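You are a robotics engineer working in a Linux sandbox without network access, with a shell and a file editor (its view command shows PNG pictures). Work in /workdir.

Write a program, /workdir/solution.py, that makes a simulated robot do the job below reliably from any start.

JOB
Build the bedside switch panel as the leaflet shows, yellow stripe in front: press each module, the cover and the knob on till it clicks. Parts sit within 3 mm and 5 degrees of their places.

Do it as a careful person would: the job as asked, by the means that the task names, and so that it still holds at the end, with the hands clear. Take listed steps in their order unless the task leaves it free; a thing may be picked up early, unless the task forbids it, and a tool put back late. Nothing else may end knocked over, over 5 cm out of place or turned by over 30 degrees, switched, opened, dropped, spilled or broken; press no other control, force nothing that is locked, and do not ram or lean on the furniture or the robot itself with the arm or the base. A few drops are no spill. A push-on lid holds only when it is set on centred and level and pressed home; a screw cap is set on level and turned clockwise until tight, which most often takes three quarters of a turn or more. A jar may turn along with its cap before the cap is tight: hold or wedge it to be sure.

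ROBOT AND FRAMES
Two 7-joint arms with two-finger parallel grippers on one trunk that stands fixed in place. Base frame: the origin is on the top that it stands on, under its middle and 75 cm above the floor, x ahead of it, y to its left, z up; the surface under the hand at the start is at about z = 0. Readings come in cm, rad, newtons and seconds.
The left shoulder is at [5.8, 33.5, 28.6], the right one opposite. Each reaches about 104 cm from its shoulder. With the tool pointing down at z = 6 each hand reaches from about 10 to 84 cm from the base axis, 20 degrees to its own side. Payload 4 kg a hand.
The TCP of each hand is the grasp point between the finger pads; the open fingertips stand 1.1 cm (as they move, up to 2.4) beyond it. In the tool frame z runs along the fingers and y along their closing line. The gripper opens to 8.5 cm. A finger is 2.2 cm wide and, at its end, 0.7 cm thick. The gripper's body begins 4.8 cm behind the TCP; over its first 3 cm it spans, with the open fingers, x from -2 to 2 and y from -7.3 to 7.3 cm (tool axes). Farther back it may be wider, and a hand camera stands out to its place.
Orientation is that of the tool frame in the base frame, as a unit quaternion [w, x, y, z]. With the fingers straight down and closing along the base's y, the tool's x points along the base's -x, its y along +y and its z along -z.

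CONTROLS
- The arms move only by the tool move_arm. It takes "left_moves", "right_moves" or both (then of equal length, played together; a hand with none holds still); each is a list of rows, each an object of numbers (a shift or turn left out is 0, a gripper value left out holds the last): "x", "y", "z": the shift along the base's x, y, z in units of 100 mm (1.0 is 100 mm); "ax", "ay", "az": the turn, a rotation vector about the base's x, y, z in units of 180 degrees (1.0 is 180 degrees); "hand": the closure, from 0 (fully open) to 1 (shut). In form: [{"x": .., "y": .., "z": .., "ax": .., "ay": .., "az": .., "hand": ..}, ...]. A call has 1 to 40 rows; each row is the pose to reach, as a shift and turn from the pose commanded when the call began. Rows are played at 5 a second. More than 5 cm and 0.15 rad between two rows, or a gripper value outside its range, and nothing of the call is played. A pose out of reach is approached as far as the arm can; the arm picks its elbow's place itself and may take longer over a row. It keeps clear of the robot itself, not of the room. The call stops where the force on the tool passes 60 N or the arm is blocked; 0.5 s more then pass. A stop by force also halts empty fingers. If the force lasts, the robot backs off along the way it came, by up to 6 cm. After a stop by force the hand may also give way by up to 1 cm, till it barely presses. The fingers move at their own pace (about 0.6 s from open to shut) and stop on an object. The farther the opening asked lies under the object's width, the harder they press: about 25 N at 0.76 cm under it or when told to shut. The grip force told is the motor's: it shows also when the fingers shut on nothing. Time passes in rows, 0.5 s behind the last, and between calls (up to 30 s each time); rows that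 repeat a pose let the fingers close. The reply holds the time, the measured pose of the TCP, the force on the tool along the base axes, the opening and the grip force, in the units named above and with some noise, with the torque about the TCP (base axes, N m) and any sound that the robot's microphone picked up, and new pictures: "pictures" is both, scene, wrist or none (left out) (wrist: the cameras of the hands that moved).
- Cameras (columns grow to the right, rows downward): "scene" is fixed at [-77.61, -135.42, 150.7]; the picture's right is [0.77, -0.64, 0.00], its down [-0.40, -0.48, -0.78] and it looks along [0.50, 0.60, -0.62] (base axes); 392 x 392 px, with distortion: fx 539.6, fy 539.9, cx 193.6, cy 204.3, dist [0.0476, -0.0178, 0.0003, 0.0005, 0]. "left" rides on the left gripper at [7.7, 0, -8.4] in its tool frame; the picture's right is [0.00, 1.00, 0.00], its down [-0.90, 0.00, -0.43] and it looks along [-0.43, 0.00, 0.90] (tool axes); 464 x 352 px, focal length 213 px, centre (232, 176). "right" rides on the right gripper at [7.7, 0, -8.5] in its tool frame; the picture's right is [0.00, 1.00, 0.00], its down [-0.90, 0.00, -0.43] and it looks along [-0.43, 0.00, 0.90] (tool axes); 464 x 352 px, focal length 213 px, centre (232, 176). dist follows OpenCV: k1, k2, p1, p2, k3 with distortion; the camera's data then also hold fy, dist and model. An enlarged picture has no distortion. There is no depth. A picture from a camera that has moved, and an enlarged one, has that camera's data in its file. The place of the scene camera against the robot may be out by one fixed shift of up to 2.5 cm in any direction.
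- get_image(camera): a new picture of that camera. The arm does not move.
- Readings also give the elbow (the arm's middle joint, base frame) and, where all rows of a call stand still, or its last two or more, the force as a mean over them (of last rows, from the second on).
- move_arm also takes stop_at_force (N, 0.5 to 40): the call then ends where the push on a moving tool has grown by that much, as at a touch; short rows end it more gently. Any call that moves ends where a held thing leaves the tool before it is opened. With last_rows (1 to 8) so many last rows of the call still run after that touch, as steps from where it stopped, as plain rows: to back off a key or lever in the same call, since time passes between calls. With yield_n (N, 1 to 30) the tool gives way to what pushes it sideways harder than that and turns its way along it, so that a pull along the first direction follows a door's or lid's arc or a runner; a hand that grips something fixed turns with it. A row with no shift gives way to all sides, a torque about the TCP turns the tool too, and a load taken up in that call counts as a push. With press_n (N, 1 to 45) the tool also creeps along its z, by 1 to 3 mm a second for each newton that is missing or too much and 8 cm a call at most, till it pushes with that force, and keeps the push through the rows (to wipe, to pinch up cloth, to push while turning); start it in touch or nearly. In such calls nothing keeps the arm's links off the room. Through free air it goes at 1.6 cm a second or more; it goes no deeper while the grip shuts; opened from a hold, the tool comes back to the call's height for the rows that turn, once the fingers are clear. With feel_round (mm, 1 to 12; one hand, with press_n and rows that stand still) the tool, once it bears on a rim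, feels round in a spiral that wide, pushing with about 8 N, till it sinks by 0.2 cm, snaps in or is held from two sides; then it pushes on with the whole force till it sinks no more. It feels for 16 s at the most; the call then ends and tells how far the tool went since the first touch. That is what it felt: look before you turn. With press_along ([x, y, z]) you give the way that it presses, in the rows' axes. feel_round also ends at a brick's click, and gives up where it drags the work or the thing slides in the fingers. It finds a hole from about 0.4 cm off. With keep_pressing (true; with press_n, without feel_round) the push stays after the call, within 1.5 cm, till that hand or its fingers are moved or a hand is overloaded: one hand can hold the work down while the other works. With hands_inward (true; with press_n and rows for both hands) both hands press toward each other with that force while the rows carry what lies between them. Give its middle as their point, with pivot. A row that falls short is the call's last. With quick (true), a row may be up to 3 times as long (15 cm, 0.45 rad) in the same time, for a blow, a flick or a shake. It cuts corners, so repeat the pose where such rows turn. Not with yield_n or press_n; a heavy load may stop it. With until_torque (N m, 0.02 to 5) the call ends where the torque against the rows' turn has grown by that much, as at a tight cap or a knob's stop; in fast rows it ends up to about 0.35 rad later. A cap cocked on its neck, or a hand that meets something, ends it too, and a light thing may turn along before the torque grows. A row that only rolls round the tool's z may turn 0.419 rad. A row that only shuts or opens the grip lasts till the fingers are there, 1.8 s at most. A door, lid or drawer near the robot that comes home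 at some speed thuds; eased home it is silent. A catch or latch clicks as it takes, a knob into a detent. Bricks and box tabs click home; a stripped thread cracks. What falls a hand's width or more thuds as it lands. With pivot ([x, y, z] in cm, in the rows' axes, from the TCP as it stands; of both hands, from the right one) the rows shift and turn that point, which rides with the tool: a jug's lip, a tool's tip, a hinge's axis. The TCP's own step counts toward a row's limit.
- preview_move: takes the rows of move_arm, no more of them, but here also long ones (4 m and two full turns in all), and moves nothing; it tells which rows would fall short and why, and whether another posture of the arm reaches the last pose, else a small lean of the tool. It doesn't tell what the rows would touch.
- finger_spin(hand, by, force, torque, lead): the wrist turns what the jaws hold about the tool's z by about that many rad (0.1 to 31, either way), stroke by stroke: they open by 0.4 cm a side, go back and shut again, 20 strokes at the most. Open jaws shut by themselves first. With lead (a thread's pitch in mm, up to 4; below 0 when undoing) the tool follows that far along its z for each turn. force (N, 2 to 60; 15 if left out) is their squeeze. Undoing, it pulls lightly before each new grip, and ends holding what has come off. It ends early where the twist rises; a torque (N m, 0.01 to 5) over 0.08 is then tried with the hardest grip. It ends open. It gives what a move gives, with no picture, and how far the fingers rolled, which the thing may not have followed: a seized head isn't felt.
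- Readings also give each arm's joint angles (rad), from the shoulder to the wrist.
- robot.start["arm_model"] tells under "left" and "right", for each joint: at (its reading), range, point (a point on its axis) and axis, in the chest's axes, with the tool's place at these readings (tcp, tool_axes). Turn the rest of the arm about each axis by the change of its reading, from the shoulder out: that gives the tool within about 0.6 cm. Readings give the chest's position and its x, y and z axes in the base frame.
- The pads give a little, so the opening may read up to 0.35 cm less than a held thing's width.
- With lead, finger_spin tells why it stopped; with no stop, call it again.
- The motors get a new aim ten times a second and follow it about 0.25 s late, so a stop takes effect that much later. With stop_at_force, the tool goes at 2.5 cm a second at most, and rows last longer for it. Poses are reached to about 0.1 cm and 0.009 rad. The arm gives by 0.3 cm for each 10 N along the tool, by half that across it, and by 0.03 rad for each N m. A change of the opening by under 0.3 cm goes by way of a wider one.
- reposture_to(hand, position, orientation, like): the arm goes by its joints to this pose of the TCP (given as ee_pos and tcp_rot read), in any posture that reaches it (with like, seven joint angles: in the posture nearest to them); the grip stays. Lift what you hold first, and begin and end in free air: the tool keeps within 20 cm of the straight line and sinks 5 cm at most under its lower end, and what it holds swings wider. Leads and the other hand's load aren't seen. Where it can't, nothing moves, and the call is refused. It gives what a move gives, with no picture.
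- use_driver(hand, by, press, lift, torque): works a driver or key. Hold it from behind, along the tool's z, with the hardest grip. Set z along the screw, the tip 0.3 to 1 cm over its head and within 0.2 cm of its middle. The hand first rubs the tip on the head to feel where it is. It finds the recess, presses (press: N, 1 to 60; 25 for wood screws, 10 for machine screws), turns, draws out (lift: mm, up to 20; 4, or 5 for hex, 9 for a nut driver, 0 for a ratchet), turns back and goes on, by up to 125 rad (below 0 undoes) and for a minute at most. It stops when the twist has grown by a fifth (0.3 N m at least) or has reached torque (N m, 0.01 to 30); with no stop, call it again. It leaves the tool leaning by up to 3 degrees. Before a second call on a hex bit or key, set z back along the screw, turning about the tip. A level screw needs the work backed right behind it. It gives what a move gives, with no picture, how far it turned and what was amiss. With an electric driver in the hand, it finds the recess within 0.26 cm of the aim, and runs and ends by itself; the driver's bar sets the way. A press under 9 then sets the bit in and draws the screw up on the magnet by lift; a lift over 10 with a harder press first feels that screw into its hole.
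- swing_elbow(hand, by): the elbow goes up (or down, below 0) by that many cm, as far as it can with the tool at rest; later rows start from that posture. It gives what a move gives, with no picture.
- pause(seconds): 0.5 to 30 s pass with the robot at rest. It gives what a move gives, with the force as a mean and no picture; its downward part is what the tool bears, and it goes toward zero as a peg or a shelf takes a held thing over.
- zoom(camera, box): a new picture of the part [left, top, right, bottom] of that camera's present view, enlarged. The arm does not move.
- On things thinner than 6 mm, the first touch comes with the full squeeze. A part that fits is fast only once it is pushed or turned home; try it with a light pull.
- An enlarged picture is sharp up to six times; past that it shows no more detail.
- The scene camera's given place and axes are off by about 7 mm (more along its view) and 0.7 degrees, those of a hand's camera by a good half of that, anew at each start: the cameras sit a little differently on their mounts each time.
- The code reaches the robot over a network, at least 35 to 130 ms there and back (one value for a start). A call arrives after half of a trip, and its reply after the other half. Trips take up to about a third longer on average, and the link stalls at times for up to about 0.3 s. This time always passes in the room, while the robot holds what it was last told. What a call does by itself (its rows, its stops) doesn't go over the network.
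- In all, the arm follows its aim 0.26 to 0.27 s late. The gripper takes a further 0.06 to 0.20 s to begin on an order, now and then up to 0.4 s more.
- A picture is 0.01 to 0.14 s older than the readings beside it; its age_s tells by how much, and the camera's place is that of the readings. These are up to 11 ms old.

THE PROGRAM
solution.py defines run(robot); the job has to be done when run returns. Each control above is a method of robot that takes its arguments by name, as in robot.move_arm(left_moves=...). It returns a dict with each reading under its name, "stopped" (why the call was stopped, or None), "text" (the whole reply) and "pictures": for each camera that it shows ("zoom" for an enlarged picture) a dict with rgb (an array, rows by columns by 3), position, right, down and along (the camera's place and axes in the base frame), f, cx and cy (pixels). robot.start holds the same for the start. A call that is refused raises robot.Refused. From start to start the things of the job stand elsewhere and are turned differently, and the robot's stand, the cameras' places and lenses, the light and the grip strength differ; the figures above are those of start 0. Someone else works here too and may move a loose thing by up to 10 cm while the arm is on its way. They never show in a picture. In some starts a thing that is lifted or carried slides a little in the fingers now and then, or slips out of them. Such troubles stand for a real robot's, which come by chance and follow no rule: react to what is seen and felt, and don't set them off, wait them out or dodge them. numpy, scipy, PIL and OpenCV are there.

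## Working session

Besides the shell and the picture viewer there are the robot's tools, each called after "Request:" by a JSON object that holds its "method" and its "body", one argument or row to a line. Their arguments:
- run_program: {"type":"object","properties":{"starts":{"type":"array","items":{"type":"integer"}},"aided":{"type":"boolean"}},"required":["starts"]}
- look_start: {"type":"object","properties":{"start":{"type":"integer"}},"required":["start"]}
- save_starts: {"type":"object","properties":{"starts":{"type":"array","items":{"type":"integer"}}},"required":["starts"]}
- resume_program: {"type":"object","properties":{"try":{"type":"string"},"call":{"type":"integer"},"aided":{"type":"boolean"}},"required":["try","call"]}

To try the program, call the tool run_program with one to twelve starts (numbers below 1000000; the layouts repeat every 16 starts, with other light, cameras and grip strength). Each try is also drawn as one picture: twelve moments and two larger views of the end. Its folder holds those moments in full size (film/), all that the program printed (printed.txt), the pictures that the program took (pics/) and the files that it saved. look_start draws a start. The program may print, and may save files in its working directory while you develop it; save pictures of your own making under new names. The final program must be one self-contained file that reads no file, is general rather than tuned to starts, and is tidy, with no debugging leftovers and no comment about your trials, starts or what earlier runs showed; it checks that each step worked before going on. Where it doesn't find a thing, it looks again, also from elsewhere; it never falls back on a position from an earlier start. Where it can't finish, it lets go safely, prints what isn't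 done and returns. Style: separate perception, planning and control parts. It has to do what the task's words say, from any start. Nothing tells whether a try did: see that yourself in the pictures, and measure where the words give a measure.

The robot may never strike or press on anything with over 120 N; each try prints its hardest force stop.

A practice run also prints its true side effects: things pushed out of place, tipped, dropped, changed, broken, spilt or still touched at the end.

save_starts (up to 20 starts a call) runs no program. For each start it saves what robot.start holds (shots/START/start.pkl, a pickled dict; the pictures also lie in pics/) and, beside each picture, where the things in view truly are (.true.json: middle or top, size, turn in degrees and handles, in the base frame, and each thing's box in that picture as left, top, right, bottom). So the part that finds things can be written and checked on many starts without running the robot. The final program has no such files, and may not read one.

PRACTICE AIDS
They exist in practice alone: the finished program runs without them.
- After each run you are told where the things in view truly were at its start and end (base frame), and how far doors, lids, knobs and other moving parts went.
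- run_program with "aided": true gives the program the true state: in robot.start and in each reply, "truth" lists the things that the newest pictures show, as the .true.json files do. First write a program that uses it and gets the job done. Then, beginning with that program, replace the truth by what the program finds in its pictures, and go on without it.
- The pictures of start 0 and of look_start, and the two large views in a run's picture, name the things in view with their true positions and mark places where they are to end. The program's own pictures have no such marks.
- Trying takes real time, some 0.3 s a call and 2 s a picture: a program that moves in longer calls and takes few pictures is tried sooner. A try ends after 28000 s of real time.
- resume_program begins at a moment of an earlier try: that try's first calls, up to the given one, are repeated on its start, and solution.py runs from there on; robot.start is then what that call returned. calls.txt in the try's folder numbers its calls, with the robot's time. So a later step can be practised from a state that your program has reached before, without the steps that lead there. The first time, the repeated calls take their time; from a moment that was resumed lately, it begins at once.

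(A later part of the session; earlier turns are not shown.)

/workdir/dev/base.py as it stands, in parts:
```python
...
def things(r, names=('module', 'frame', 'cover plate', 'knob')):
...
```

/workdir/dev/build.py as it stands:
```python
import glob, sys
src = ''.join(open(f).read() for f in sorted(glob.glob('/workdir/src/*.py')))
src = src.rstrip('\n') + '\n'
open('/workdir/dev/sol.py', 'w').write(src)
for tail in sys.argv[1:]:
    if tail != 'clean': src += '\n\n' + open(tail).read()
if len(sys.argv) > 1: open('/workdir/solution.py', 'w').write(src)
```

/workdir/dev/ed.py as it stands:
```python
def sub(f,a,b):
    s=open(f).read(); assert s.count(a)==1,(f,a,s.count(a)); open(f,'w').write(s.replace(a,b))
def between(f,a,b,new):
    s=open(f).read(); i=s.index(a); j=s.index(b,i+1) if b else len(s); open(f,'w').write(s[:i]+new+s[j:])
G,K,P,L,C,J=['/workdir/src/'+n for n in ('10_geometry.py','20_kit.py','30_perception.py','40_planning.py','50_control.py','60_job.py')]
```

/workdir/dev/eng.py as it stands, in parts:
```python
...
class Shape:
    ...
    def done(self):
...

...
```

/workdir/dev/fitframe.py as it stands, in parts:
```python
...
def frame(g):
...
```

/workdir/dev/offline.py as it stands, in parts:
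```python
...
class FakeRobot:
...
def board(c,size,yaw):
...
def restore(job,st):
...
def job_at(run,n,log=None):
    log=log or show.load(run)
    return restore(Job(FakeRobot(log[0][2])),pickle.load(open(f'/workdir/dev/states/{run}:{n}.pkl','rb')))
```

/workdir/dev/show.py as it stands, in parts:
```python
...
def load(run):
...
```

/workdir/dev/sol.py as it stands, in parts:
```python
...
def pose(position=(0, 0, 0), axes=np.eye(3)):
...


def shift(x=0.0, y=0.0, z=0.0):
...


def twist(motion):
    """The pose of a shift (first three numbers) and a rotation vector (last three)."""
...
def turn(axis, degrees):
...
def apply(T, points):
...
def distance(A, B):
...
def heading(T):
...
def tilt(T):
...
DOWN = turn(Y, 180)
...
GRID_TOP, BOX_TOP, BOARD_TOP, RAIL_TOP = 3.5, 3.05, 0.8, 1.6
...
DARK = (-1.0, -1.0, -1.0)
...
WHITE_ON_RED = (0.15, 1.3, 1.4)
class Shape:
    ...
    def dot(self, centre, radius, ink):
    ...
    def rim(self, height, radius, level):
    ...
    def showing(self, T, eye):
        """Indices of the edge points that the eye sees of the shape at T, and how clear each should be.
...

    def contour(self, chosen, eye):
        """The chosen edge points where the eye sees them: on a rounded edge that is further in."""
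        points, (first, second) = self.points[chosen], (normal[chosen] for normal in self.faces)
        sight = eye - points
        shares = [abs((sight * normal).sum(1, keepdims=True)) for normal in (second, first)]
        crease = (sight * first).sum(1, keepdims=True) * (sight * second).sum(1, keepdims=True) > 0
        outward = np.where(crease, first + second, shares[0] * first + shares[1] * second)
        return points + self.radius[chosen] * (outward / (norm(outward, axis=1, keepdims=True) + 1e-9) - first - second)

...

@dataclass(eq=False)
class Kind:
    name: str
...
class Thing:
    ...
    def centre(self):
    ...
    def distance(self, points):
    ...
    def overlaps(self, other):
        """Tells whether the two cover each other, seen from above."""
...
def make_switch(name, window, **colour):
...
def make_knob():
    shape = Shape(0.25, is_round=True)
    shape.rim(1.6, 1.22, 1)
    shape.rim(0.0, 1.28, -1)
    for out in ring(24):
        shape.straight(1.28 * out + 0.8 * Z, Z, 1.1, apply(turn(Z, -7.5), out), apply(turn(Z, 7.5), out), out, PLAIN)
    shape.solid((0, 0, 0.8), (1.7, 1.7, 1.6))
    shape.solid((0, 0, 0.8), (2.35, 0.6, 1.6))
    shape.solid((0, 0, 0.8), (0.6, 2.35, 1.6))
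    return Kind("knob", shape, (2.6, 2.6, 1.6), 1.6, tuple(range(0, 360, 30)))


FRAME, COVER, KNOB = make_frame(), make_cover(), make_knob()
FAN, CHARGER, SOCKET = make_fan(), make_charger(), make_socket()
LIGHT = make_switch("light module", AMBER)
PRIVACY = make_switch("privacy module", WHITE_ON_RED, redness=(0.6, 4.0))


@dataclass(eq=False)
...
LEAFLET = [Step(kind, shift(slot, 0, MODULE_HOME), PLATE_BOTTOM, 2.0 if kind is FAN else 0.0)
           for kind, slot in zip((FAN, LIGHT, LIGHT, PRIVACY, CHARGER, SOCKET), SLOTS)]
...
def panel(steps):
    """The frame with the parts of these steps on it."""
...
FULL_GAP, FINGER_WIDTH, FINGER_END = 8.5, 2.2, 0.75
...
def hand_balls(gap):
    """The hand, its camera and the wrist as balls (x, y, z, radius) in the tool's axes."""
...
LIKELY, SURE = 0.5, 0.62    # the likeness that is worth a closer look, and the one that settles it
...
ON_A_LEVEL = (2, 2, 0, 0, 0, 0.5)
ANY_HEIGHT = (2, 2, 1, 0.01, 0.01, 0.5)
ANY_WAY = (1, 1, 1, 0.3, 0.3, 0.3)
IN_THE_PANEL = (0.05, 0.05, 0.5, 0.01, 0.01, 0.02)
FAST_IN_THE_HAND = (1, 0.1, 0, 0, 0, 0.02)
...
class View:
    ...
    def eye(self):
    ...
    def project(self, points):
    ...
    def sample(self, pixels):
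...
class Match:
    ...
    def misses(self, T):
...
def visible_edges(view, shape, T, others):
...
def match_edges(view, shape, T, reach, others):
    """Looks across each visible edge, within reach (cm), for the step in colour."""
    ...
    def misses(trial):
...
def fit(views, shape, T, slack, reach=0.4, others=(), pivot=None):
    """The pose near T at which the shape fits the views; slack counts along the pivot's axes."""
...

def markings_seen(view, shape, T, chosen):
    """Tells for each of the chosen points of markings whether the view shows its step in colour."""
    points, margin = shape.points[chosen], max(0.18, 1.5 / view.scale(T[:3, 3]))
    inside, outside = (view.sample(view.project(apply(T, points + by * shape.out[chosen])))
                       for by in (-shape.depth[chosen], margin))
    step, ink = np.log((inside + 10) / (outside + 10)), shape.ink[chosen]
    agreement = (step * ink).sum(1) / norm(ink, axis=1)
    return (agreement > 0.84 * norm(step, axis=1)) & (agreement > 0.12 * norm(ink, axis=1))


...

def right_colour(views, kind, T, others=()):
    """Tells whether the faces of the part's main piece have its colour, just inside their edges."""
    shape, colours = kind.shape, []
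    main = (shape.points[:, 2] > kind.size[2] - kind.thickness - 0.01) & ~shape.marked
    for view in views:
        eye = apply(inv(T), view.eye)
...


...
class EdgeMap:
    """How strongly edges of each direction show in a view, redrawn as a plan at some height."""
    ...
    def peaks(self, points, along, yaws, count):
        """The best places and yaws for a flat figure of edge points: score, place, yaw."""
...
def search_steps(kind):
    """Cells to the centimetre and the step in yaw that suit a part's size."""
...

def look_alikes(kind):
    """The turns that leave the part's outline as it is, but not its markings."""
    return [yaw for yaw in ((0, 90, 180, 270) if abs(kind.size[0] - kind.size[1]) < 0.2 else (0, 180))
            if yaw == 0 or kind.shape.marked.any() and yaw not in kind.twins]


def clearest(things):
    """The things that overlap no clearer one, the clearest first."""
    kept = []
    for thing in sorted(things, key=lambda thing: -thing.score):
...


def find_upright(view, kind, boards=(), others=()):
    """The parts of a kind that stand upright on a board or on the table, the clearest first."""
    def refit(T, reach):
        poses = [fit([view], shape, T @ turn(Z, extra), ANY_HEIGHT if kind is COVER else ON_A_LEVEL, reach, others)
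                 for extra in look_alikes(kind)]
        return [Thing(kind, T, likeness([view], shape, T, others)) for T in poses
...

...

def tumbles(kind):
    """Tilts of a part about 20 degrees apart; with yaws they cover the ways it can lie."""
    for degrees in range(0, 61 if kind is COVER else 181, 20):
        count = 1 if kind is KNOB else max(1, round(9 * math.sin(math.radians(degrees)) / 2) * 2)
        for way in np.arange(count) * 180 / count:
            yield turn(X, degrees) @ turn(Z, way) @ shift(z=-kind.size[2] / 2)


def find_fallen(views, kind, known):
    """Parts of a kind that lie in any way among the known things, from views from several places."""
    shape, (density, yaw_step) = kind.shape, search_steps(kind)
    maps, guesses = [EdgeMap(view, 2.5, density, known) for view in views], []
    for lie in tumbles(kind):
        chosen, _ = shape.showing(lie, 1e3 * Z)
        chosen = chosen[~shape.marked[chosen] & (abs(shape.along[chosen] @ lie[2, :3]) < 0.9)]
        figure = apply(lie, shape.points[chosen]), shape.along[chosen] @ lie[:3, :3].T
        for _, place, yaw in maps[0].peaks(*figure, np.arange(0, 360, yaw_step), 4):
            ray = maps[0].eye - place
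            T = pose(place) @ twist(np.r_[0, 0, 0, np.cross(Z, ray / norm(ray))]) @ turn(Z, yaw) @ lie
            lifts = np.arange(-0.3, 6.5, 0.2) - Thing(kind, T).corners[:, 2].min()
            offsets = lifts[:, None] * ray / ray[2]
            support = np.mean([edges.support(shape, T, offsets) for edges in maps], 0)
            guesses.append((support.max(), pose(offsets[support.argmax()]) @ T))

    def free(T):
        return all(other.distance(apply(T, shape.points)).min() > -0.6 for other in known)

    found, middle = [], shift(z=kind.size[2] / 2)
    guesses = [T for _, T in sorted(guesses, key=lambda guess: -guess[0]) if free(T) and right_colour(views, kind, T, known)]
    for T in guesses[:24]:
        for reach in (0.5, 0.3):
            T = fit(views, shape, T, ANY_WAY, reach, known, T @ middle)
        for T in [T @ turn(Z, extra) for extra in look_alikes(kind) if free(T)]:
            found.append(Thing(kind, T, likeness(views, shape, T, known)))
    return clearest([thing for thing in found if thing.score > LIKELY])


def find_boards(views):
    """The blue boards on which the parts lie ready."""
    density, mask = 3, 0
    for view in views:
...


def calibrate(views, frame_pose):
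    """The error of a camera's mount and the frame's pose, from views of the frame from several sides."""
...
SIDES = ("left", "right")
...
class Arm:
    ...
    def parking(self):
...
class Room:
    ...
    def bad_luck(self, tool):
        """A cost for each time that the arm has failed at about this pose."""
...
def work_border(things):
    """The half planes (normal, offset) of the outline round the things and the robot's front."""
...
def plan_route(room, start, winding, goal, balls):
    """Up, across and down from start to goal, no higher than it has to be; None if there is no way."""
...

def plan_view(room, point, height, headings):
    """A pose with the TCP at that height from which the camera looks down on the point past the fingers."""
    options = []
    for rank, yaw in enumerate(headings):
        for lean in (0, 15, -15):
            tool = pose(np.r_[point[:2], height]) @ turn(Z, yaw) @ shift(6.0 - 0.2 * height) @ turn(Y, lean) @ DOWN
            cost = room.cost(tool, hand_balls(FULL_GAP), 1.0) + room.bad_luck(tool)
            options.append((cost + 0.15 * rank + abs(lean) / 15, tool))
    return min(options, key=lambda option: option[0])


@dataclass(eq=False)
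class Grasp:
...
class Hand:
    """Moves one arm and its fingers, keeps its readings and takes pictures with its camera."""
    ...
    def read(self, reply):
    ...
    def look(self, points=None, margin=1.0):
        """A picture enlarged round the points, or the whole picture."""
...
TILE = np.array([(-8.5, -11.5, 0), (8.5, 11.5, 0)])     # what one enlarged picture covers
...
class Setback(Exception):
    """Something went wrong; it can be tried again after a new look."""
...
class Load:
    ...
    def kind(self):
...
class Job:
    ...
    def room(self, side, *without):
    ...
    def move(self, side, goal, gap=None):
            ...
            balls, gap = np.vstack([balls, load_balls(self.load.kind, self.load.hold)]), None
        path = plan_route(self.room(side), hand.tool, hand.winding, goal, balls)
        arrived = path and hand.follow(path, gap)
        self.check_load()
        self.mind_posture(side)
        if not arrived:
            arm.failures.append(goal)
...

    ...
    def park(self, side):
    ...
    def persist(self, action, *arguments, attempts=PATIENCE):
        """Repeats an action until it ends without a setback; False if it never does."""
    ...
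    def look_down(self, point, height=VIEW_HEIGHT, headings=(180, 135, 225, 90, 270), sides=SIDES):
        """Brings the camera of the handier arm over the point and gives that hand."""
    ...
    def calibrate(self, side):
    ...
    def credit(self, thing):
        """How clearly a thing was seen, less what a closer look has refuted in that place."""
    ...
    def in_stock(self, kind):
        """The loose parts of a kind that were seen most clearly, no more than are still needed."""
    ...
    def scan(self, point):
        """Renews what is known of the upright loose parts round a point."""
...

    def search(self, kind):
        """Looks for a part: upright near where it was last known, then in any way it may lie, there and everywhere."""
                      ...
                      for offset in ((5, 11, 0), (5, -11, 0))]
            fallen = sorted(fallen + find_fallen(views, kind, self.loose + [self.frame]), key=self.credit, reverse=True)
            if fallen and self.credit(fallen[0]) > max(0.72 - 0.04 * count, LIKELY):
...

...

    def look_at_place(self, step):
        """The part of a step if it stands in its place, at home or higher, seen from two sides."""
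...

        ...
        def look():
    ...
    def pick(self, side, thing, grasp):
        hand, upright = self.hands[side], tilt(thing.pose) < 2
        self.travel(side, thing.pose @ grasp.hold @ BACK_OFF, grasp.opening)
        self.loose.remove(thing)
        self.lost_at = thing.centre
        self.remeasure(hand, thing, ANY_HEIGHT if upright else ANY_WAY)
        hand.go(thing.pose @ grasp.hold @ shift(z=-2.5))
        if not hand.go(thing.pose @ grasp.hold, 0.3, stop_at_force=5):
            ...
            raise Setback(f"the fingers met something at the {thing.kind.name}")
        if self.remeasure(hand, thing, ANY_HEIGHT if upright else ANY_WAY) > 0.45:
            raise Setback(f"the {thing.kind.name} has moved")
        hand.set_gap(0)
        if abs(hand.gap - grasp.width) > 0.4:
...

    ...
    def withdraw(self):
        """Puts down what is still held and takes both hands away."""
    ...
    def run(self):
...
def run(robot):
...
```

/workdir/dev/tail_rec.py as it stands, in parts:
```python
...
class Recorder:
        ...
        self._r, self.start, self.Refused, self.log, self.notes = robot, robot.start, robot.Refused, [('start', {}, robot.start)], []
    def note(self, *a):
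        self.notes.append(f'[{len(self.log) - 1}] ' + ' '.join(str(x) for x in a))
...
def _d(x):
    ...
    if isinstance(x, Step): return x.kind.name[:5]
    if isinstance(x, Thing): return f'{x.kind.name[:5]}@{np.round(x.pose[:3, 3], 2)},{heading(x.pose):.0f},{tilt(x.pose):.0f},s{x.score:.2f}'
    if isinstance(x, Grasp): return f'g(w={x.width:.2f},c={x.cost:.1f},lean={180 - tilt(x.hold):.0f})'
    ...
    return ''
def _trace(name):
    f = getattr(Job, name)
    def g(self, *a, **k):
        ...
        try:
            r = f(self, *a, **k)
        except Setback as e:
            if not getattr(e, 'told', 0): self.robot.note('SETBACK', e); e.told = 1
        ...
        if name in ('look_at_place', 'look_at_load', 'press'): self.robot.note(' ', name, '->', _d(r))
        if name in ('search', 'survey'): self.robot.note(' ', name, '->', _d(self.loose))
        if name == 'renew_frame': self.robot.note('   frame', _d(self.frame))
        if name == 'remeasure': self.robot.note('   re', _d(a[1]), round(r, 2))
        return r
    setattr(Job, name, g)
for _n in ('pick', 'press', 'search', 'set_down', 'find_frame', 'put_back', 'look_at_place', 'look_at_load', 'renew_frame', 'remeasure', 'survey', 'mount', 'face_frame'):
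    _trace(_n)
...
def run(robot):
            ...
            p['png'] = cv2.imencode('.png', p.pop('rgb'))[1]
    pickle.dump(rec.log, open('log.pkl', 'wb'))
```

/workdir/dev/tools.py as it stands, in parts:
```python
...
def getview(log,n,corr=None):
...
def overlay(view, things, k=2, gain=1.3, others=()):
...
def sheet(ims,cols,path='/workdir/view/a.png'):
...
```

```bash
cd /workdir/dev; export OMP_NUM_THREADS=1; python3 - <<'E'
from ed import *
sub(K,'''    shape.rim(0.0, 1.28, -1)
''','''    shape.rim(0.0, 1.28, -1)
    shape.dot(np.zeros(3), 0.33, DARK)
''')
sub(K,'''    return Kind("knob", shape, (2.6, 2.6, 1.6), 1.6, tuple(range(0, 360, 30)))

''','''    return Kind("knob", shape, (2.6, 2.6, 1.6), 1.6, tuple(range(0, 360, 30)))

''')
between(P,'def markings_seen','def right_colour','''def markings_seen(view, shape, T, others):
    """Tells for each point of the markings that face the camera whether the view shows its step in colour."""
    chosen, _ = visible_edges(view, shape, T, others)
    chosen = chosen[shape.marked[chosen] & shape.facing(chosen, apply(inv(T), view.eye))]
    if not len(chosen):
        return np.zeros(0, bool)
    points, margin = shape.points[chosen], max(0.18, 1.5 / view.scale(T[:3, 3]))
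    inside, outside = (view.sample(view.project(apply(T, points + by * shape.out[chosen])))
                       for by in (-shape.depth[chosen], margin))
    step, ink = np.log((inside + 10) / (outside + 10)), shape.ink[chosen]
    agreement = (step * ink).sum(1) / norm(ink, axis=1)
    return (agreement > 0.84 * norm(step, axis=1)) & (agreement > 0.12 * norm(ink, axis=1))


def likeness(views, shape, T, others=()):
    """From 0 to 1: the share of the edges that is there; less if one direction lacks or the markings are wrong."""
    edges, marks = [], []
    for view in views:
        match, scale = match_edges(view, shape, T, 0.08, others), view.scale(T[:3, 3])
        hit = (abs(match.misses(T)) < max(1.0, 0.05 * scale)) & (match.strength > 0.1)
        legible = shape.facing(match.chosen, apply(inv(T), view.eye)) & (shape.depth[match.chosen, 0] * scale > 2.5)
        worth = np.where(shape.marked[match.chosen], 1.5 * legible, match.worth)
        edges.append(np.c_[hit, worth, abs(shape.along[match.chosen, :2]) > 0.7])
        marks += list(markings_seen(view, shape, T, others))
        marks += list(~markings_seen(view, shape, T @ END_OVER_END, others)) if shape.is_round else []
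    hit, worth, *directions = np.vstack(edges).T
    if worth.sum() < 12:
        return 0.0
    shares = [np.average(hit, weights=worth * group) + 0.2 for group in directions if worth @ group > 6]
    shares += [np.mean(marks) + 0.2] if len(marks) > 5 else []
    return min([np.average(hit, weights=worth)] + shares)


''')
sub(K,'''    def contour(self, chosen, eye):''','''    def facing(self, chosen, eye):
        """Tells for the chosen points whether the eye looks at the top or bottom there steeply enough to read it."""
        sight = eye - self.points[chosen]
        return abs(sight[:, 2]) > 0.4 * norm(sight, axis=1)

    def contour(self, chosen, eye):''')
sub(K,'''PRIVACY = make_switch("privacy module", WHITE_ON_RED, redness=(0.6, 4.0))
''','''PRIVACY = make_switch("privacy module", WHITE_ON_RED, redness=(0.6, 4.0))
END_OVER_END = shift(z=KNOB.size[2]) @ turn(X, 180)
''')
between(P,'def look_alikes','def clearest','''def look_alikes(kind):
    """No turn, and the turns that leave the part's outline as it is, but not its markings."""
    if kind is KNOB:
        return [np.eye(4), END_OVER_END]
    return [turn(Z, yaw) for yaw in ((0, 90, 180, 270) if abs(kind.size[0] - kind.size[1]) < 0.2 else (0, 180))
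            if yaw == 0 or kind.shape.marked.any() and yaw not in kind.twins]


''')
sub(P,'''fit([view], shape, T @ turn(Z, extra), ANY_HEIGHT if kind is COVER else ON_A_LEVEL, reach, others)
                 for extra in look_alikes(kind)]''','''fit([view], shape, T @ alike, ANY_HEIGHT if kind is COVER else ON_A_LEVEL, reach, others)
                 for alike in look_alikes(kind)]''')
between(P,'def tumbles','def find_boards','''def tumbles(kind):
    """Tilts of a part about 20 degrees apart; with yaws they cover the ways it can lie."""
    for degrees in range(0, {COVER: 55, KNOB: 91}.get(kind, 181), 18):
        count = 1 if kind is KNOB else max(1, round(4.4 * math.sin(math.radians(degrees))) * 2)
        for way in np.arange(count) * 180 / count:
            yield turn(X, degrees) @ turn(Z, way) @ shift(z=-kind.size[2] / 2)


def resting(kind, T, offsets, supports, play):
    """Tells for each offset from T whether the part would lie on the table or a support there, not in it or in the air."""
    points = (apply(T, kind.shape.points[::3]) + offsets[:, None]).reshape(-1, 3)
    gaps = np.min([points[:, 2]] + [thing.distance(points) for thing in supports], 0).reshape(len(offsets), -1).min(1)
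    return (gaps > -0.38) & (gaps < play + kind.level - BOARD_TOP)


def find_fallen(views, kind, known, boards):
    """Parts of a kind that lie in any way among the known things, from views from several places."""
    shape, (density, yaw_step) = kind.shape, search_steps(kind)
    maps, guesses = [EdgeMap(view, 2.5, density, known) for view in views], []
    for lie in tumbles(kind):
        chosen, _ = shape.showing(lie, 1e3 * Z)
        chosen = chosen[~shape.marked[chosen] & (abs(shape.along[chosen] @ lie[2, :3]) < 0.9)]
        figure = apply(lie, shape.points[chosen]), shape.along[chosen] @ lie[:3, :3].T
        for _, place, yaw in maps[0].peaks(*figure, np.arange(0, 360, yaw_step), 6):
            ray = maps[0].eye - place
            T = pose(place) @ twist(np.r_[0, 0, 0, np.cross(Z, ray / norm(ray))]) @ turn(Z, yaw) @ lie
            offsets = (np.arange(-0.3, 6.5, 0.2) - apply(T, shape.points)[:, 2].min())[:, None] * ray / ray[2]
            support = np.mean([edges.support(shape, T, offsets) for edges in maps], 0)
            support *= resting(kind, T, offsets, known + boards, 0.5)
            guesses.append((support.max(), pose(offsets[support.argmax()]) @ T))

    found, middle = [], shift(z=kind.size[2] / 2)
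    guesses = [T for support, T in sorted(guesses, key=lambda guess: -guess[0]) if support and right_colour(views, kind, T, known)]
    for T in guesses[:24]:
        for reach in (0.5, 0.3):
            T = fit(views, shape, T, ANY_WAY, reach, known, T @ middle)
            if resting(kind, T, np.zeros((1, 3)), known + boards, 0.4)[0]:
                found += [Thing(kind, T @ alike, likeness(views, shape, T @ alike, known)) for alike in look_alikes(kind)]
    return clearest([thing for thing in found if thing.score > LIKELY])


''')
sub(J,'find_fallen(views, kind, self.loose + [self.frame])','find_fallen(views, kind, self.loose + [self.frame], self.boards)')
E
python3 build.py; cat > t_knob.py <<'E'
from offline import *
log=show.load('18:1012'); job=job_at('18:1012',233,log); corr={s:job.hands[s].correction for s in SIDES}
D=lambda L:[(t.centre.round(2).tolist(),round(tilt(t.pose)),t.pose[:2,2].round(1).tolist(),round(t.score,2)) for t in L[:3]]
for ns in ((233,235,238),(241,243,246),(248,250,252),(291,293,296),(330,332,334),(353,356,358)):
    V=[getview(log,n,corr) for n in ns]; t=time.time()
    print(ns,D(find_fallen(V,KNOB,[job.frame],job.boards)),'| upright',D(find_upright(V[0],KNOB,job.boards,[job.frame])),round(time.time()-t))
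E
python3 t_knob.py
```

```text
(233, 235, 238) [([19.53, -25.47, 1.82], 85, [-0.9, -0.4], np.float64(0.67))] | upright [] 4
(241, 243, 246) [([19.58, -25.5, 1.8], 86, [-0.9, -0.4], np.float64(0.63))] | upright [] 3
(248, 250, 252) [([37.17, -24.64, 1.52], 88, [1.0, -0.1], np.float64(0.59)), ([37.4, -21.32, 1.24], 91, [1.0, -0.1], np.float64(0.57))] | upright [([37.6, -19.56, 0.8], 0, [0.0, 0.0], np.float64(0.51))] 3
(291, 293, 296) [([19.59, -25.47, 1.85], 86, [-0.9, -0.4], np.float64(0.65))] | upright [] 3
(330, 332, 334) [([37.2, -20.83, 1.4], 82, [-1.0, -0.0], np.float64(0.61))] | upright [([36.59, -22.32, 0.8], 0, [0.0, 0.0], np.float64(0.51))] 4
(353, 356, 358) [([37.49, -18.45, 1.46], 96, [1.0, -0.1], np.float64(0.68)), ([35.48, -24.18, 0.94], 86, [-1.0, 0.1], np.float64(0.58)), ([37.15, -24.34, 1.53], 88, [1.0, -0.1], np.float64(0.57))] | upright [([37.76, -16.72, 0.8], 0, [0.0, 0.0], np.float64(0.54)), ([37.51, -18.69, 0.8], 0, [0.0, 0.0], np.float64(0.51))] 3
```

```bash
cd /workdir/dev; export OMP_NUM_THREADS=1; cat >> tools.py <<'E'
def crop(v,things,size=400,gain=2.0,r=None,others=()):
    t=things[0]; im=overlay(v,things,4,gain,others) if v.scale(t.centre)<30 else overlay(v,things,2,gain,others); k=im.shape[0]//v.rgb.shape[0]
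    c=(v.project(t.centre)*k).astype(int); r=int(v.scale(t.centre)*(r or norm(t.kind.size)*.6)*k); p=2000
    im=np.pad(im,((p,p),(p,p),(0,0))); return cv2.resize(im[c[1]-r+p:c[1]+r+p,c[0]-r+p:c[0]+r+p],(size,size),interpolation=cv2.INTER_AREA)
E
python3 - <<'E'
from offline import *
log=show.load('18:1012'); job=job_at('18:1012',297,log); corr={s:job.hands[s].correction for s in SIDES}
k=job.loose[0]; mid=shift(z=.8)
V=[getview(log,n,corr) for n in (300,303)]
T=fit(V,KNOB.shape,k.pose,ANY_WAY,0.5,(),k.pose@mid);T=fit(V,KNOB.shape,T,ANY_WAY,0.2,(),T@mid); print(Thing(KNOB,T).centre,tilt(T),likeness(V,KNOB.shape,T))
ims=[]
for ns in ((233,235,238),(291,293,296)):
    V=[getview(log,n,corr) for n in ns]
    print([round(likeness([v],KNOB.shape,T),2) for v in V])
    for reach in (.15,.3,.5):
        U=fit(V,KNOB.shape,T,ANY_WAY,reach,(),T@mid); print(reach,Thing(KNOB,U).centre,tilt(U),likeness(V,KNOB.shape,U))
    ims+=[crop(v,[Thing(KNOB,T)]) for v in V]
sheet(ims,3)
E
```

```text
[ 19.52 -25.47   2.  ] 85.75539039250748 0.8680851063829786
[np.float64(0.24), np.float64(0.07), np.float64(0.86)]
0.15 [ 19.52 -25.45   1.84] 84.85380472954465 0.652126499454744
0.3 [ 19.56 -25.61   1.74] 85.44420645502746 0.7099236641221376
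0.5 [ 19.56 -25.61   1.75] 85.43911206723162 0.7099236641221376
[np.float64(0.16), np.float64(0.06), np.float64(0.7)]
0.15 [ 19.58 -25.47   1.85] 86.02451744394602 0.6476079346557759
0.3 [ 19.59 -25.47   1.85] 86.09918693104414 0.6511085180863477
0.5 [ 19.59 -25.47   1.85] 86.16732055110222 0.6581096849474912
```

View /workdir/view/a.png

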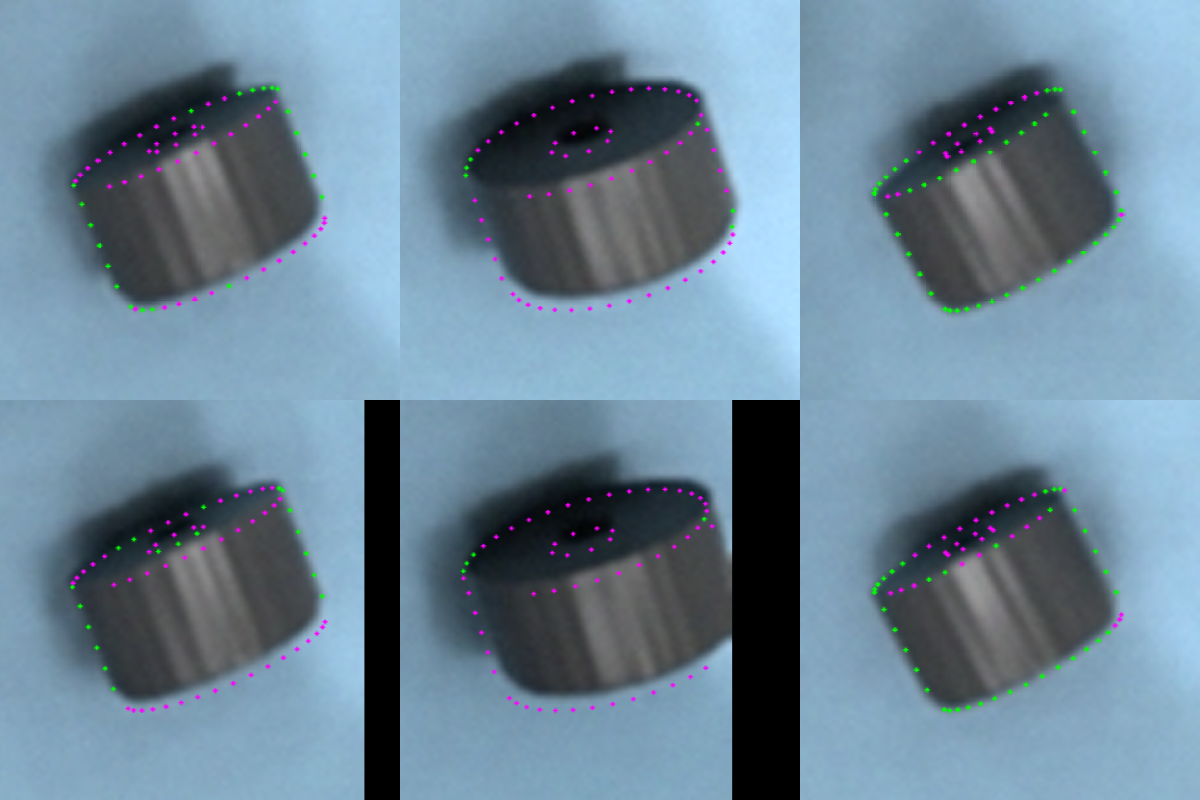

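```bash
cd /workdir/dev; export OMP_NUM_THREADS=1; python3 - <<'E'
from offline import *
log=show.load('18:1012'); job=job_at('18:1012',297,log); corr={s:job.hands[s].correction for s in SIDES}
zs=[n for n,(name,kw,r) in enumerate(log) if name=='zoom']
print([(n,log[n][1]['camera'][0],getview(log,n).tool[:3,3].round().tolist()) for n in zs[:13]])
F=job.frame.pose; mid=shift(z=.8); K0=job.loose[0].pose
def rv(c): return np.r_[c[:3,3],np.degrees(Rotation.from_matrix(c[:3,:3]).as_rotvec())]
def test(corr):
    for ns in ((233,235,238),(291,293,296),(300,303)):
        V=[getview(log,n,corr) for n in ns]; U=K0
        for reach in (.5,.3): U=fit(V,KNOB.shape,U,ANY_WAY,reach,(),U@mid)
        print('   ',ns,Thing(KNOB,U).centre,round(tilt(U)),round(likeness(V,KNOB.shape,U),2))
print({s:rv(corr[s]) for s in SIDES}); test(corr)
c2={}
for s in SIDES:
    ns=[n for n in zs[:10] if log[n][1]['camera']==s]
    V=[getview(log,n) for n in ns]; c2[s],T=calibrate(V,F); print(s,ns,rv(c2[s]),T[:3,3],heading(T),[round(likeness([v],FRAME.shape,T),2) for v in V])
test(c2)
for s in SIDES:
    ns=[n for n in zs[:10] if log[n][1]['camera']==s][1:]+([233,235,238,241,243,246] if s=='right' else [])
    V=[getview(log,n,c2) for n in ns]
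    for n,v in zip(ns,V):
        sh=job.frame.kind.shape if n>100 else FRAME.shape
        U=fit([v],sh,F,ANY_HEIGHT,.4); print(s,n,v.tool[:3,3].round(),U[:3,3],round(heading(U),2))
E
```

```text
[(8, 'r', [26.0, -12.0, 31.0]), (11, 'l', [26.0, 12.0, 31.0]), (14, 'l', [21.0, -6.0, 28.0]), (16, 'l', [21.0, -3.0, 13.0]), (18, 'l', [18.0, -6.0, 13.0]), (20, 'l', [20.0, -9.0, 13.0]), (24, 'r', [20.0, -6.0, 28.0]), (26, 'r', [20.0, -3.0, 13.0]), (28, 'r', [17.0, -6.0, 13.0]), (31, 'r', [21.0, -9.0, 13.0]), (34, 'r', [23.0, -31.0, 28.0]), (38, 'l', [22.0, 21.0, 28.0]), (42, 'r', [17.0, 16.0, 12.0])]
{'left': array([ 0.39, -0.08, -0.4 , -0.4 ,  0.03,  0.25]), 'right': array([-0.14,  0.52,  0.01,  0.14, -0.12, -0.42])}
    (233, 235, 238) [ 19.56 -25.61   1.74] 85 0.71
    (291, 293, 296) [ 19.59 -25.47   1.85] 86 0.65
    (300, 303) [ 19.52 -25.47   2.01] 86 0.87
left [11, 14, 16, 18, 20] [ 0.4  -0.08 -0.4  -0.4  -0.02  0.35] [20.84 -5.82  0.  ] -90.91732692228932 [np.float64(0.93), np.float64(0.98), np.float64(0.97), np.float64(0.95), np.float64(0.95)]
right [8, 24, 26, 28, 31] [-0.14  0.52  0.01  0.14 -0.11 -0.48] [20.82 -5.83  0.  ] -90.42624214487071 [np.float64(0.87), np.float64(0.97), np.float64(0.89), np.float64(0.93), np.float64(0.95)]
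    (233, 235, 238) [ 19.57 -25.64   1.69] 85 0.67
    (291, 293, 296) [ 19.59 -25.49   1.8 ] 86 0.61
    (300, 303) [ 19.52 -25.46   2.  ] 86 0.87
left 14 [21. -6. 28.] [20.83 -5.82 -0.03] -90.91
left 16 [21. -3. 13.] [20.84 -5.83  0.01] -90.91
left 18 [18. -6. 13.] [20.83 -5.82 -0.02] -90.94
left 20 [20. -9. 13.] [20.84 -5.82  0.02] -90.92
right 24 [20. -6. 28.] [20.79 -5.83 -0.04] -90.43
right 26 [20. -3. 13.] [20.82 -5.83  0.01] -90.46
right 28 [17. -6. 13.] [20.81 -5.83 -0.  ] -90.41
right 31 [21. -9. 13.] [20.81 -5.81  0.03] -90.44
right 233 [ 19. -17.  28.] [20.7  -5.86  0.  ] -90.36
right 235 [24. -6. 28.] [20.82 -5.86 -0.02] -90.48
right 238 [ 24. -28.  28.] [20.72 -5.98  0.16] -90.36
right 241 [ 18. -15.  28.] [20.75 -5.84  0.02] -90.42
right 243 [22. -4. 28.] [20.83 -5.86 -0.  ] -90.49
right 246 [ 23. -26.  28.] [20.7  -5.94  0.11] -90.33
```

```bash
cd /workdir/dev; export OMP_NUM_THREADS=1; python3 - <<'E'
from ed import *
sub(P,'''IN_THE_PANEL =''','''SLIGHTLY = (0.1, 0.1, 0.1, 0, 0, 0)
IN_THE_PANEL =''')
sub(P,'''    return clearest([thing for thing in found if thing.score > LIKELY])


def find_boards''','''    return clearest([thing for thing in found if thing.score > LIKELY - 0.08])


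def measure_fallen(views, thing, known, boards):
    """A part near its supposed pose as close views from several sides show it; each view may be slightly out."""
    def score(T):
        return np.mean([likeness([view], shape, fit([view], shape, T, SLIGHTLY, 0.2, known), known) for view in views])

    kind, shape, T, found = thing.kind, thing.kind.shape, thing.pose, []
    for reach in (0.25, 0.5, 0.25):
        T = fit(views, shape, T, ANY_WAY, reach, known, T @ shift(z=kind.size[2] / 2))
        if resting(kind, T, np.zeros((1, 3)), known + boards, 0.4)[0] and right_colour(views, kind, T, known):
            found += [Thing(kind, T @ alike, score(T @ alike)) for alike in look_alikes(kind)]
    return max(found, key=lambda thing: thing.score, default=None)


def find_boards''')
between(L,'def plan_view','@dataclass(eq=False)\nclass Grasp','''def plan_view(room, point, height, headings):
    """A pose from which the camera looks down on the point past the fingers; the TCP is at that height if there is room."""
    options = []
    for (rank, yaw), lean, higher in itertools.product(enumerate(headings), (0, 15, -15), (0, 7, 14)):
        z = min(height + higher, max(height, 29.0))
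        tool = pose(np.r_[point[:2], z]) @ turn(Z, yaw) @ shift(6.0 - 0.2 * z) @ turn(Y, lean) @ DOWN
        cost = room.cost(tool, hand_balls(FULL_GAP), 1.0) + room.bad_luck(tool)
        options.append((cost + 0.15 * rank + abs(lean) / 15 + higher / 3, tool))
    return min(options, key=lambda option: option[0])


''')
sub(J,'''        path = plan_route(self.room(side), hand.tool, hand.winding, goal, balls)
''','''        path = plan_route(self.room(side), hand.tool, hand.winding, goal, balls)
        if not path and not self.load and min(distance(T, arm.parking()) for T in (hand.tool, goal)) > 2:
            self.park(side)
            path = plan_route(self.room(side), hand.tool, hand.winding, goal, balls)
''')
between(J,'    def search(self, kind)','    def look_at_place','''    def inspect(self, thing):
        """Looks from close by at a part that was made out from afar, and adds it to the loose ones if it is there."""
        views = [self.look_down(thing.centre + offset, 15.0).look(thing.corners, 1.5)
                 for offset in ((0, 9, 0), (6, 0, 0), (0, -9, 0))]
        seen = measure_fallen(views, thing, self.loose + [self.frame], self.boards)
        if not seen or seen.score < SURE:
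            self.refuted.append(thing)
            return False
        self.loose.append(seen)
        self.border = work_border(self.boards + [self.frame, seen])
        return True

    def search(self, kind):
        """Looks for a part: upright near where it was last known, then in any way it may lie, there and everywhere."""
        needed = sum(step.kind is kind for step in LEAFLET[len(self.done):])
        boards = [board.centre for board in self.boards]
        places = [np.array([x, y, 0.0]) for x in (18, 31) for y in range(-45, 46, 15)]
        if self.lost_at is not None:
            boards, places = (sorted(points, key=lambda point: norm(point - self.lost_at)) for points in (boards, places))
            boards, places = [self.lost_at] + boards[:1], [self.lost_at] + places
        for place in boards:
            self.scan(place)
            if len(self.in_stock(kind)) == needed:
                return
        for place in places:
            views = [self.scan(place)]
            if len(self.in_stock(kind)) == needed:
                return
            views += [self.look_down(place + offset).look(np.r_[place[:2], 3.0] + TILE, 1.5)
                      for offset in ((5, 11, 0), (5, -11, 0))]
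            fallen = find_fallen(views, kind, self.loose + [self.frame], self.boards)
            if any(self.credit(thing) > LIKELY - 0.08 and self.inspect(thing) for thing in fallen[:2]):
                return
        if not self.in_stock(kind):
            raise Setback(f"the {kind.name} is nowhere to be seen")

    def remeasure(self, hand, thing, leeway):
        """Renews from close by the pose of the part that is to be gripped; it must be within leeway of the old one."""
        view, shape, others = hand.look(thing.corners), thing.kind.shape, self.loose + [self.frame]
        slack = ANY_WAY if 2 < tilt(thing.pose) < 178 else ANY_HEIGHT
        for alike in look_alikes(thing.kind):
            poses = [fit([view], shape, thing.pose @ alike, slack, reach, others) for reach in (0.6, 0.3)]
            seen = clearest([Thing(thing.kind, T, likeness([view], shape, T, others)) for T in poses])[0]
            if seen.score > SURE:
                break
        else:
            self.refuted.append(thing)
            raise Setback(f"the {thing.kind.name} is no longer where it was")
        if abs(seen.corners - thing.corners).max() > leeway:
            self.loose, self.lost_at = self.loose + [seen], None
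            raise Setback(f"the {thing.kind.name} lies otherwise than it was thought to")
        thing.pose = seen.pose

''')
sub(J,'''        hand, upright = self.hands[side], tilt(thing.pose) < 2
''','''        hand = self.hands[side]
''')
sub(J,'''        self.remeasure(hand, thing, ANY_HEIGHT if upright else ANY_WAY)
''','''        self.remeasure(hand, thing, 1.0)
''')
sub(J,'''        if self.remeasure(hand, thing, ANY_HEIGHT if upright else ANY_WAY) > 0.45:
            raise Setback(f"the {thing.kind.name} has moved")
''','''        self.remeasure(hand, thing, 0.45)
''')
s=open('tail_rec.py').read()
s=s.replace("_d(a[1]), round(r, 2))","_d(a[1]))").replace("'survey', 'mount', 'face_frame')","'survey', 'mount', 'face_frame', 'inspect', 'next_transfer')")
s=s.replace("""        if name == 'renew_frame'""","""        if name == 'inspect': self.robot.note('  inspect', _d(a), '->', _d(self.loose[-1]) if r else 'no')
        if name == 'next_transfer' and r and not r.goal.overlaps(self.frame): self.robot.note('  via', _d(r.goal), f'c={r.cost:.1f}')
        if name == 'renew_frame'""")
s=s.replace("""        try:
            r = f(self""","""        if name in ('search', 'next_transfer', 'put_back'): self.robot.states.append((len(self.robot.log) - 1, name, _state(self)))
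        try:
            r = f(self""")
s=s.replace("    def note(self","        self.states = []\n    def note(self")
s=s.replace("def _trace(name):","""def _state(job):
    P = lambda t: (t.kind.name, t.kind.size, t.pose.copy(), t.score)
    return dict(boards=[P(t) for t in job.boards], loose=[P(t) for t in job.loose], frame=job.frame and P(job.frame), done=len(job.done), border=job.border.copy(),
                corr={s: h.correction.copy() for s, h in job.hands.items()}, lost_at=job.lost_at, tools={s: h.tool.copy() for s, h in job.hands.items()})
def _trace(name):""")
s=s.replace("    pickle.dump(rec.log","    pickle.dump(rec.states, open('states.pkl', 'wb'))\n    pickle.dump(rec.log")
s=s.replace("if name in ('search', 'survey'): self.robot.note(' ', name, '->', _d(self.loose))","if name == 'search': self.robot.note(' ', name, '->', _d(self.in_stock(a[0])))")
s=s.replace("{np.round(x.pose[:3, 3], 2)}","{np.round(x.pose[:3, 3], 2).tolist()}")
open('tail_rec.py','w').write(s)
s=open('offline.py').read()
s=s.replace("    return restore(Job(FakeRobot(log[0][2])),pickle","""    f=glob.glob(f'/workdir/runs/{int(run.split(":")[0]):03d}_start'+run.split(':')[1]+'/states.pkl')
    if f: return restore(Job(FakeRobot(log[0][2])),[st for k,_,st in pickle.load(open(f[0],'rb')) if k<=n][-1])
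    return restore(Job(FakeRobot(log[0][2])),pickle""")
open('offline.py','w').write(s)
E
cat > tail_drop.py <<'E'
# development only: opens the fingers for a moment while a part is carried to the frame
_BUDGET = {FAN: 1, LIGHT: 1, PRIVACY: 1, CHARGER: 1, SOCKET: 1, COVER: 1, KNOB: 2}
_rng = None
_move, _play = Job.move, Hand.play
def _drop_move(self, side, goal, gap=None):
    global _rng
    _rng = _rng or np.random.default_rng(int(1000 * abs(self.frame.pose[:2, 3]).sum()) if self.frame else None) if self.load else _rng
    hand = self.hands[side]
    if self.load and self.load.home is not None and self.load.attempts == 2 and distance(hand.tool, goal) > 8 and _BUDGET[self.load.kind]:
        _BUDGET[self.load.kind] -= 1
        hand.drop = (_rng.uniform(0.1, 1.0), self.load.kind.name)
    _move(self, side, goal, gap)
def _drop_play(self, rows, **options):
    if getattr(self, 'drop', None):
        (share, name), self.drop = self.drop, None
        k = min(int(share * (len(rows) - 2)), len(rows) - 3)
        rows = [dict(r, hand=1 - min(8.5, self.gap + 1.2) / 8.5) if k <= n < k + 2 else dict(r, hand=1.0) if n >= k + 2 else r for n, r in enumerate(rows)]
        self.robot.note('DROP', name, 'at', np.round(self.tool[:3, 3] + [10 * rows[k][a] for a in 'xyz'], 1).tolist())
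        _play(self, rows, **options)
        return _play(self, [{}] * 2)
    return _play(self, rows, **options)
Job.move, Hand.play = _drop_move, _drop_play
def _job_run(self):
    failed = []
    if self.persist(self.survey, attempts=4):
        self.persist(self.face_frame, attempts=6)
        for step in LEAFLET:
            self.lost_at = None
            if not self.persist(self.mount, step, self.clicks, attempts=9):
                failed.append(step.kind.name); self.robot.note('FAILED', step.kind.name)
                if self.load: self.persist(self.put_back, attempts=2)
                if self.load or len(failed) > 1: break
            self.done.append(step)
            self.frame.kind = panel(self.done)
    self.withdraw()
    _print('failed:', failed)
Job.run = _job_run
_print = print
def print(*a):
    if not str(a[0]).startswith('Setback'): _print(*a)
E
python3 build.py tail_rec.py tail_drop.py; python3 -m pyflakes sol.py 2>/dev/null | head; python3 - <<'E'
from offline import *
log=show.load('18:1012'); job=job_at('18:1012',297,log); corr={s:job.hands[s].correction for s in SIDES}
k=job.loose[0]; V=[getview(log,n,corr) for n in (291,293,296)]
s=measure_fallen(V,k,[job.frame],job.boards); print(s.centre,s.score,s.pose[:3,2])
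V=[getview(log,n,corr) for n in (353,356,358)]
for k in find_fallen(V,KNOB,[job.frame],job.boards)[:3]:
    s=measure_fallen(V,k,[job.frame],job.boards); print(k.centre,k.score,s and s.score)
E
```

```text
[ 19.59 -25.47   1.85] 0.8795734510020224 [-0.9  -0.44  0.07]
[ 37.49 -18.45   1.46] 0.6848072562358277 0.6462585034013607
[ 35.48 -24.18   0.94] 0.580715059588299 None
[ 37.15 -24.34   1.53] 0.5735632183908048 0.6238898804135089
```

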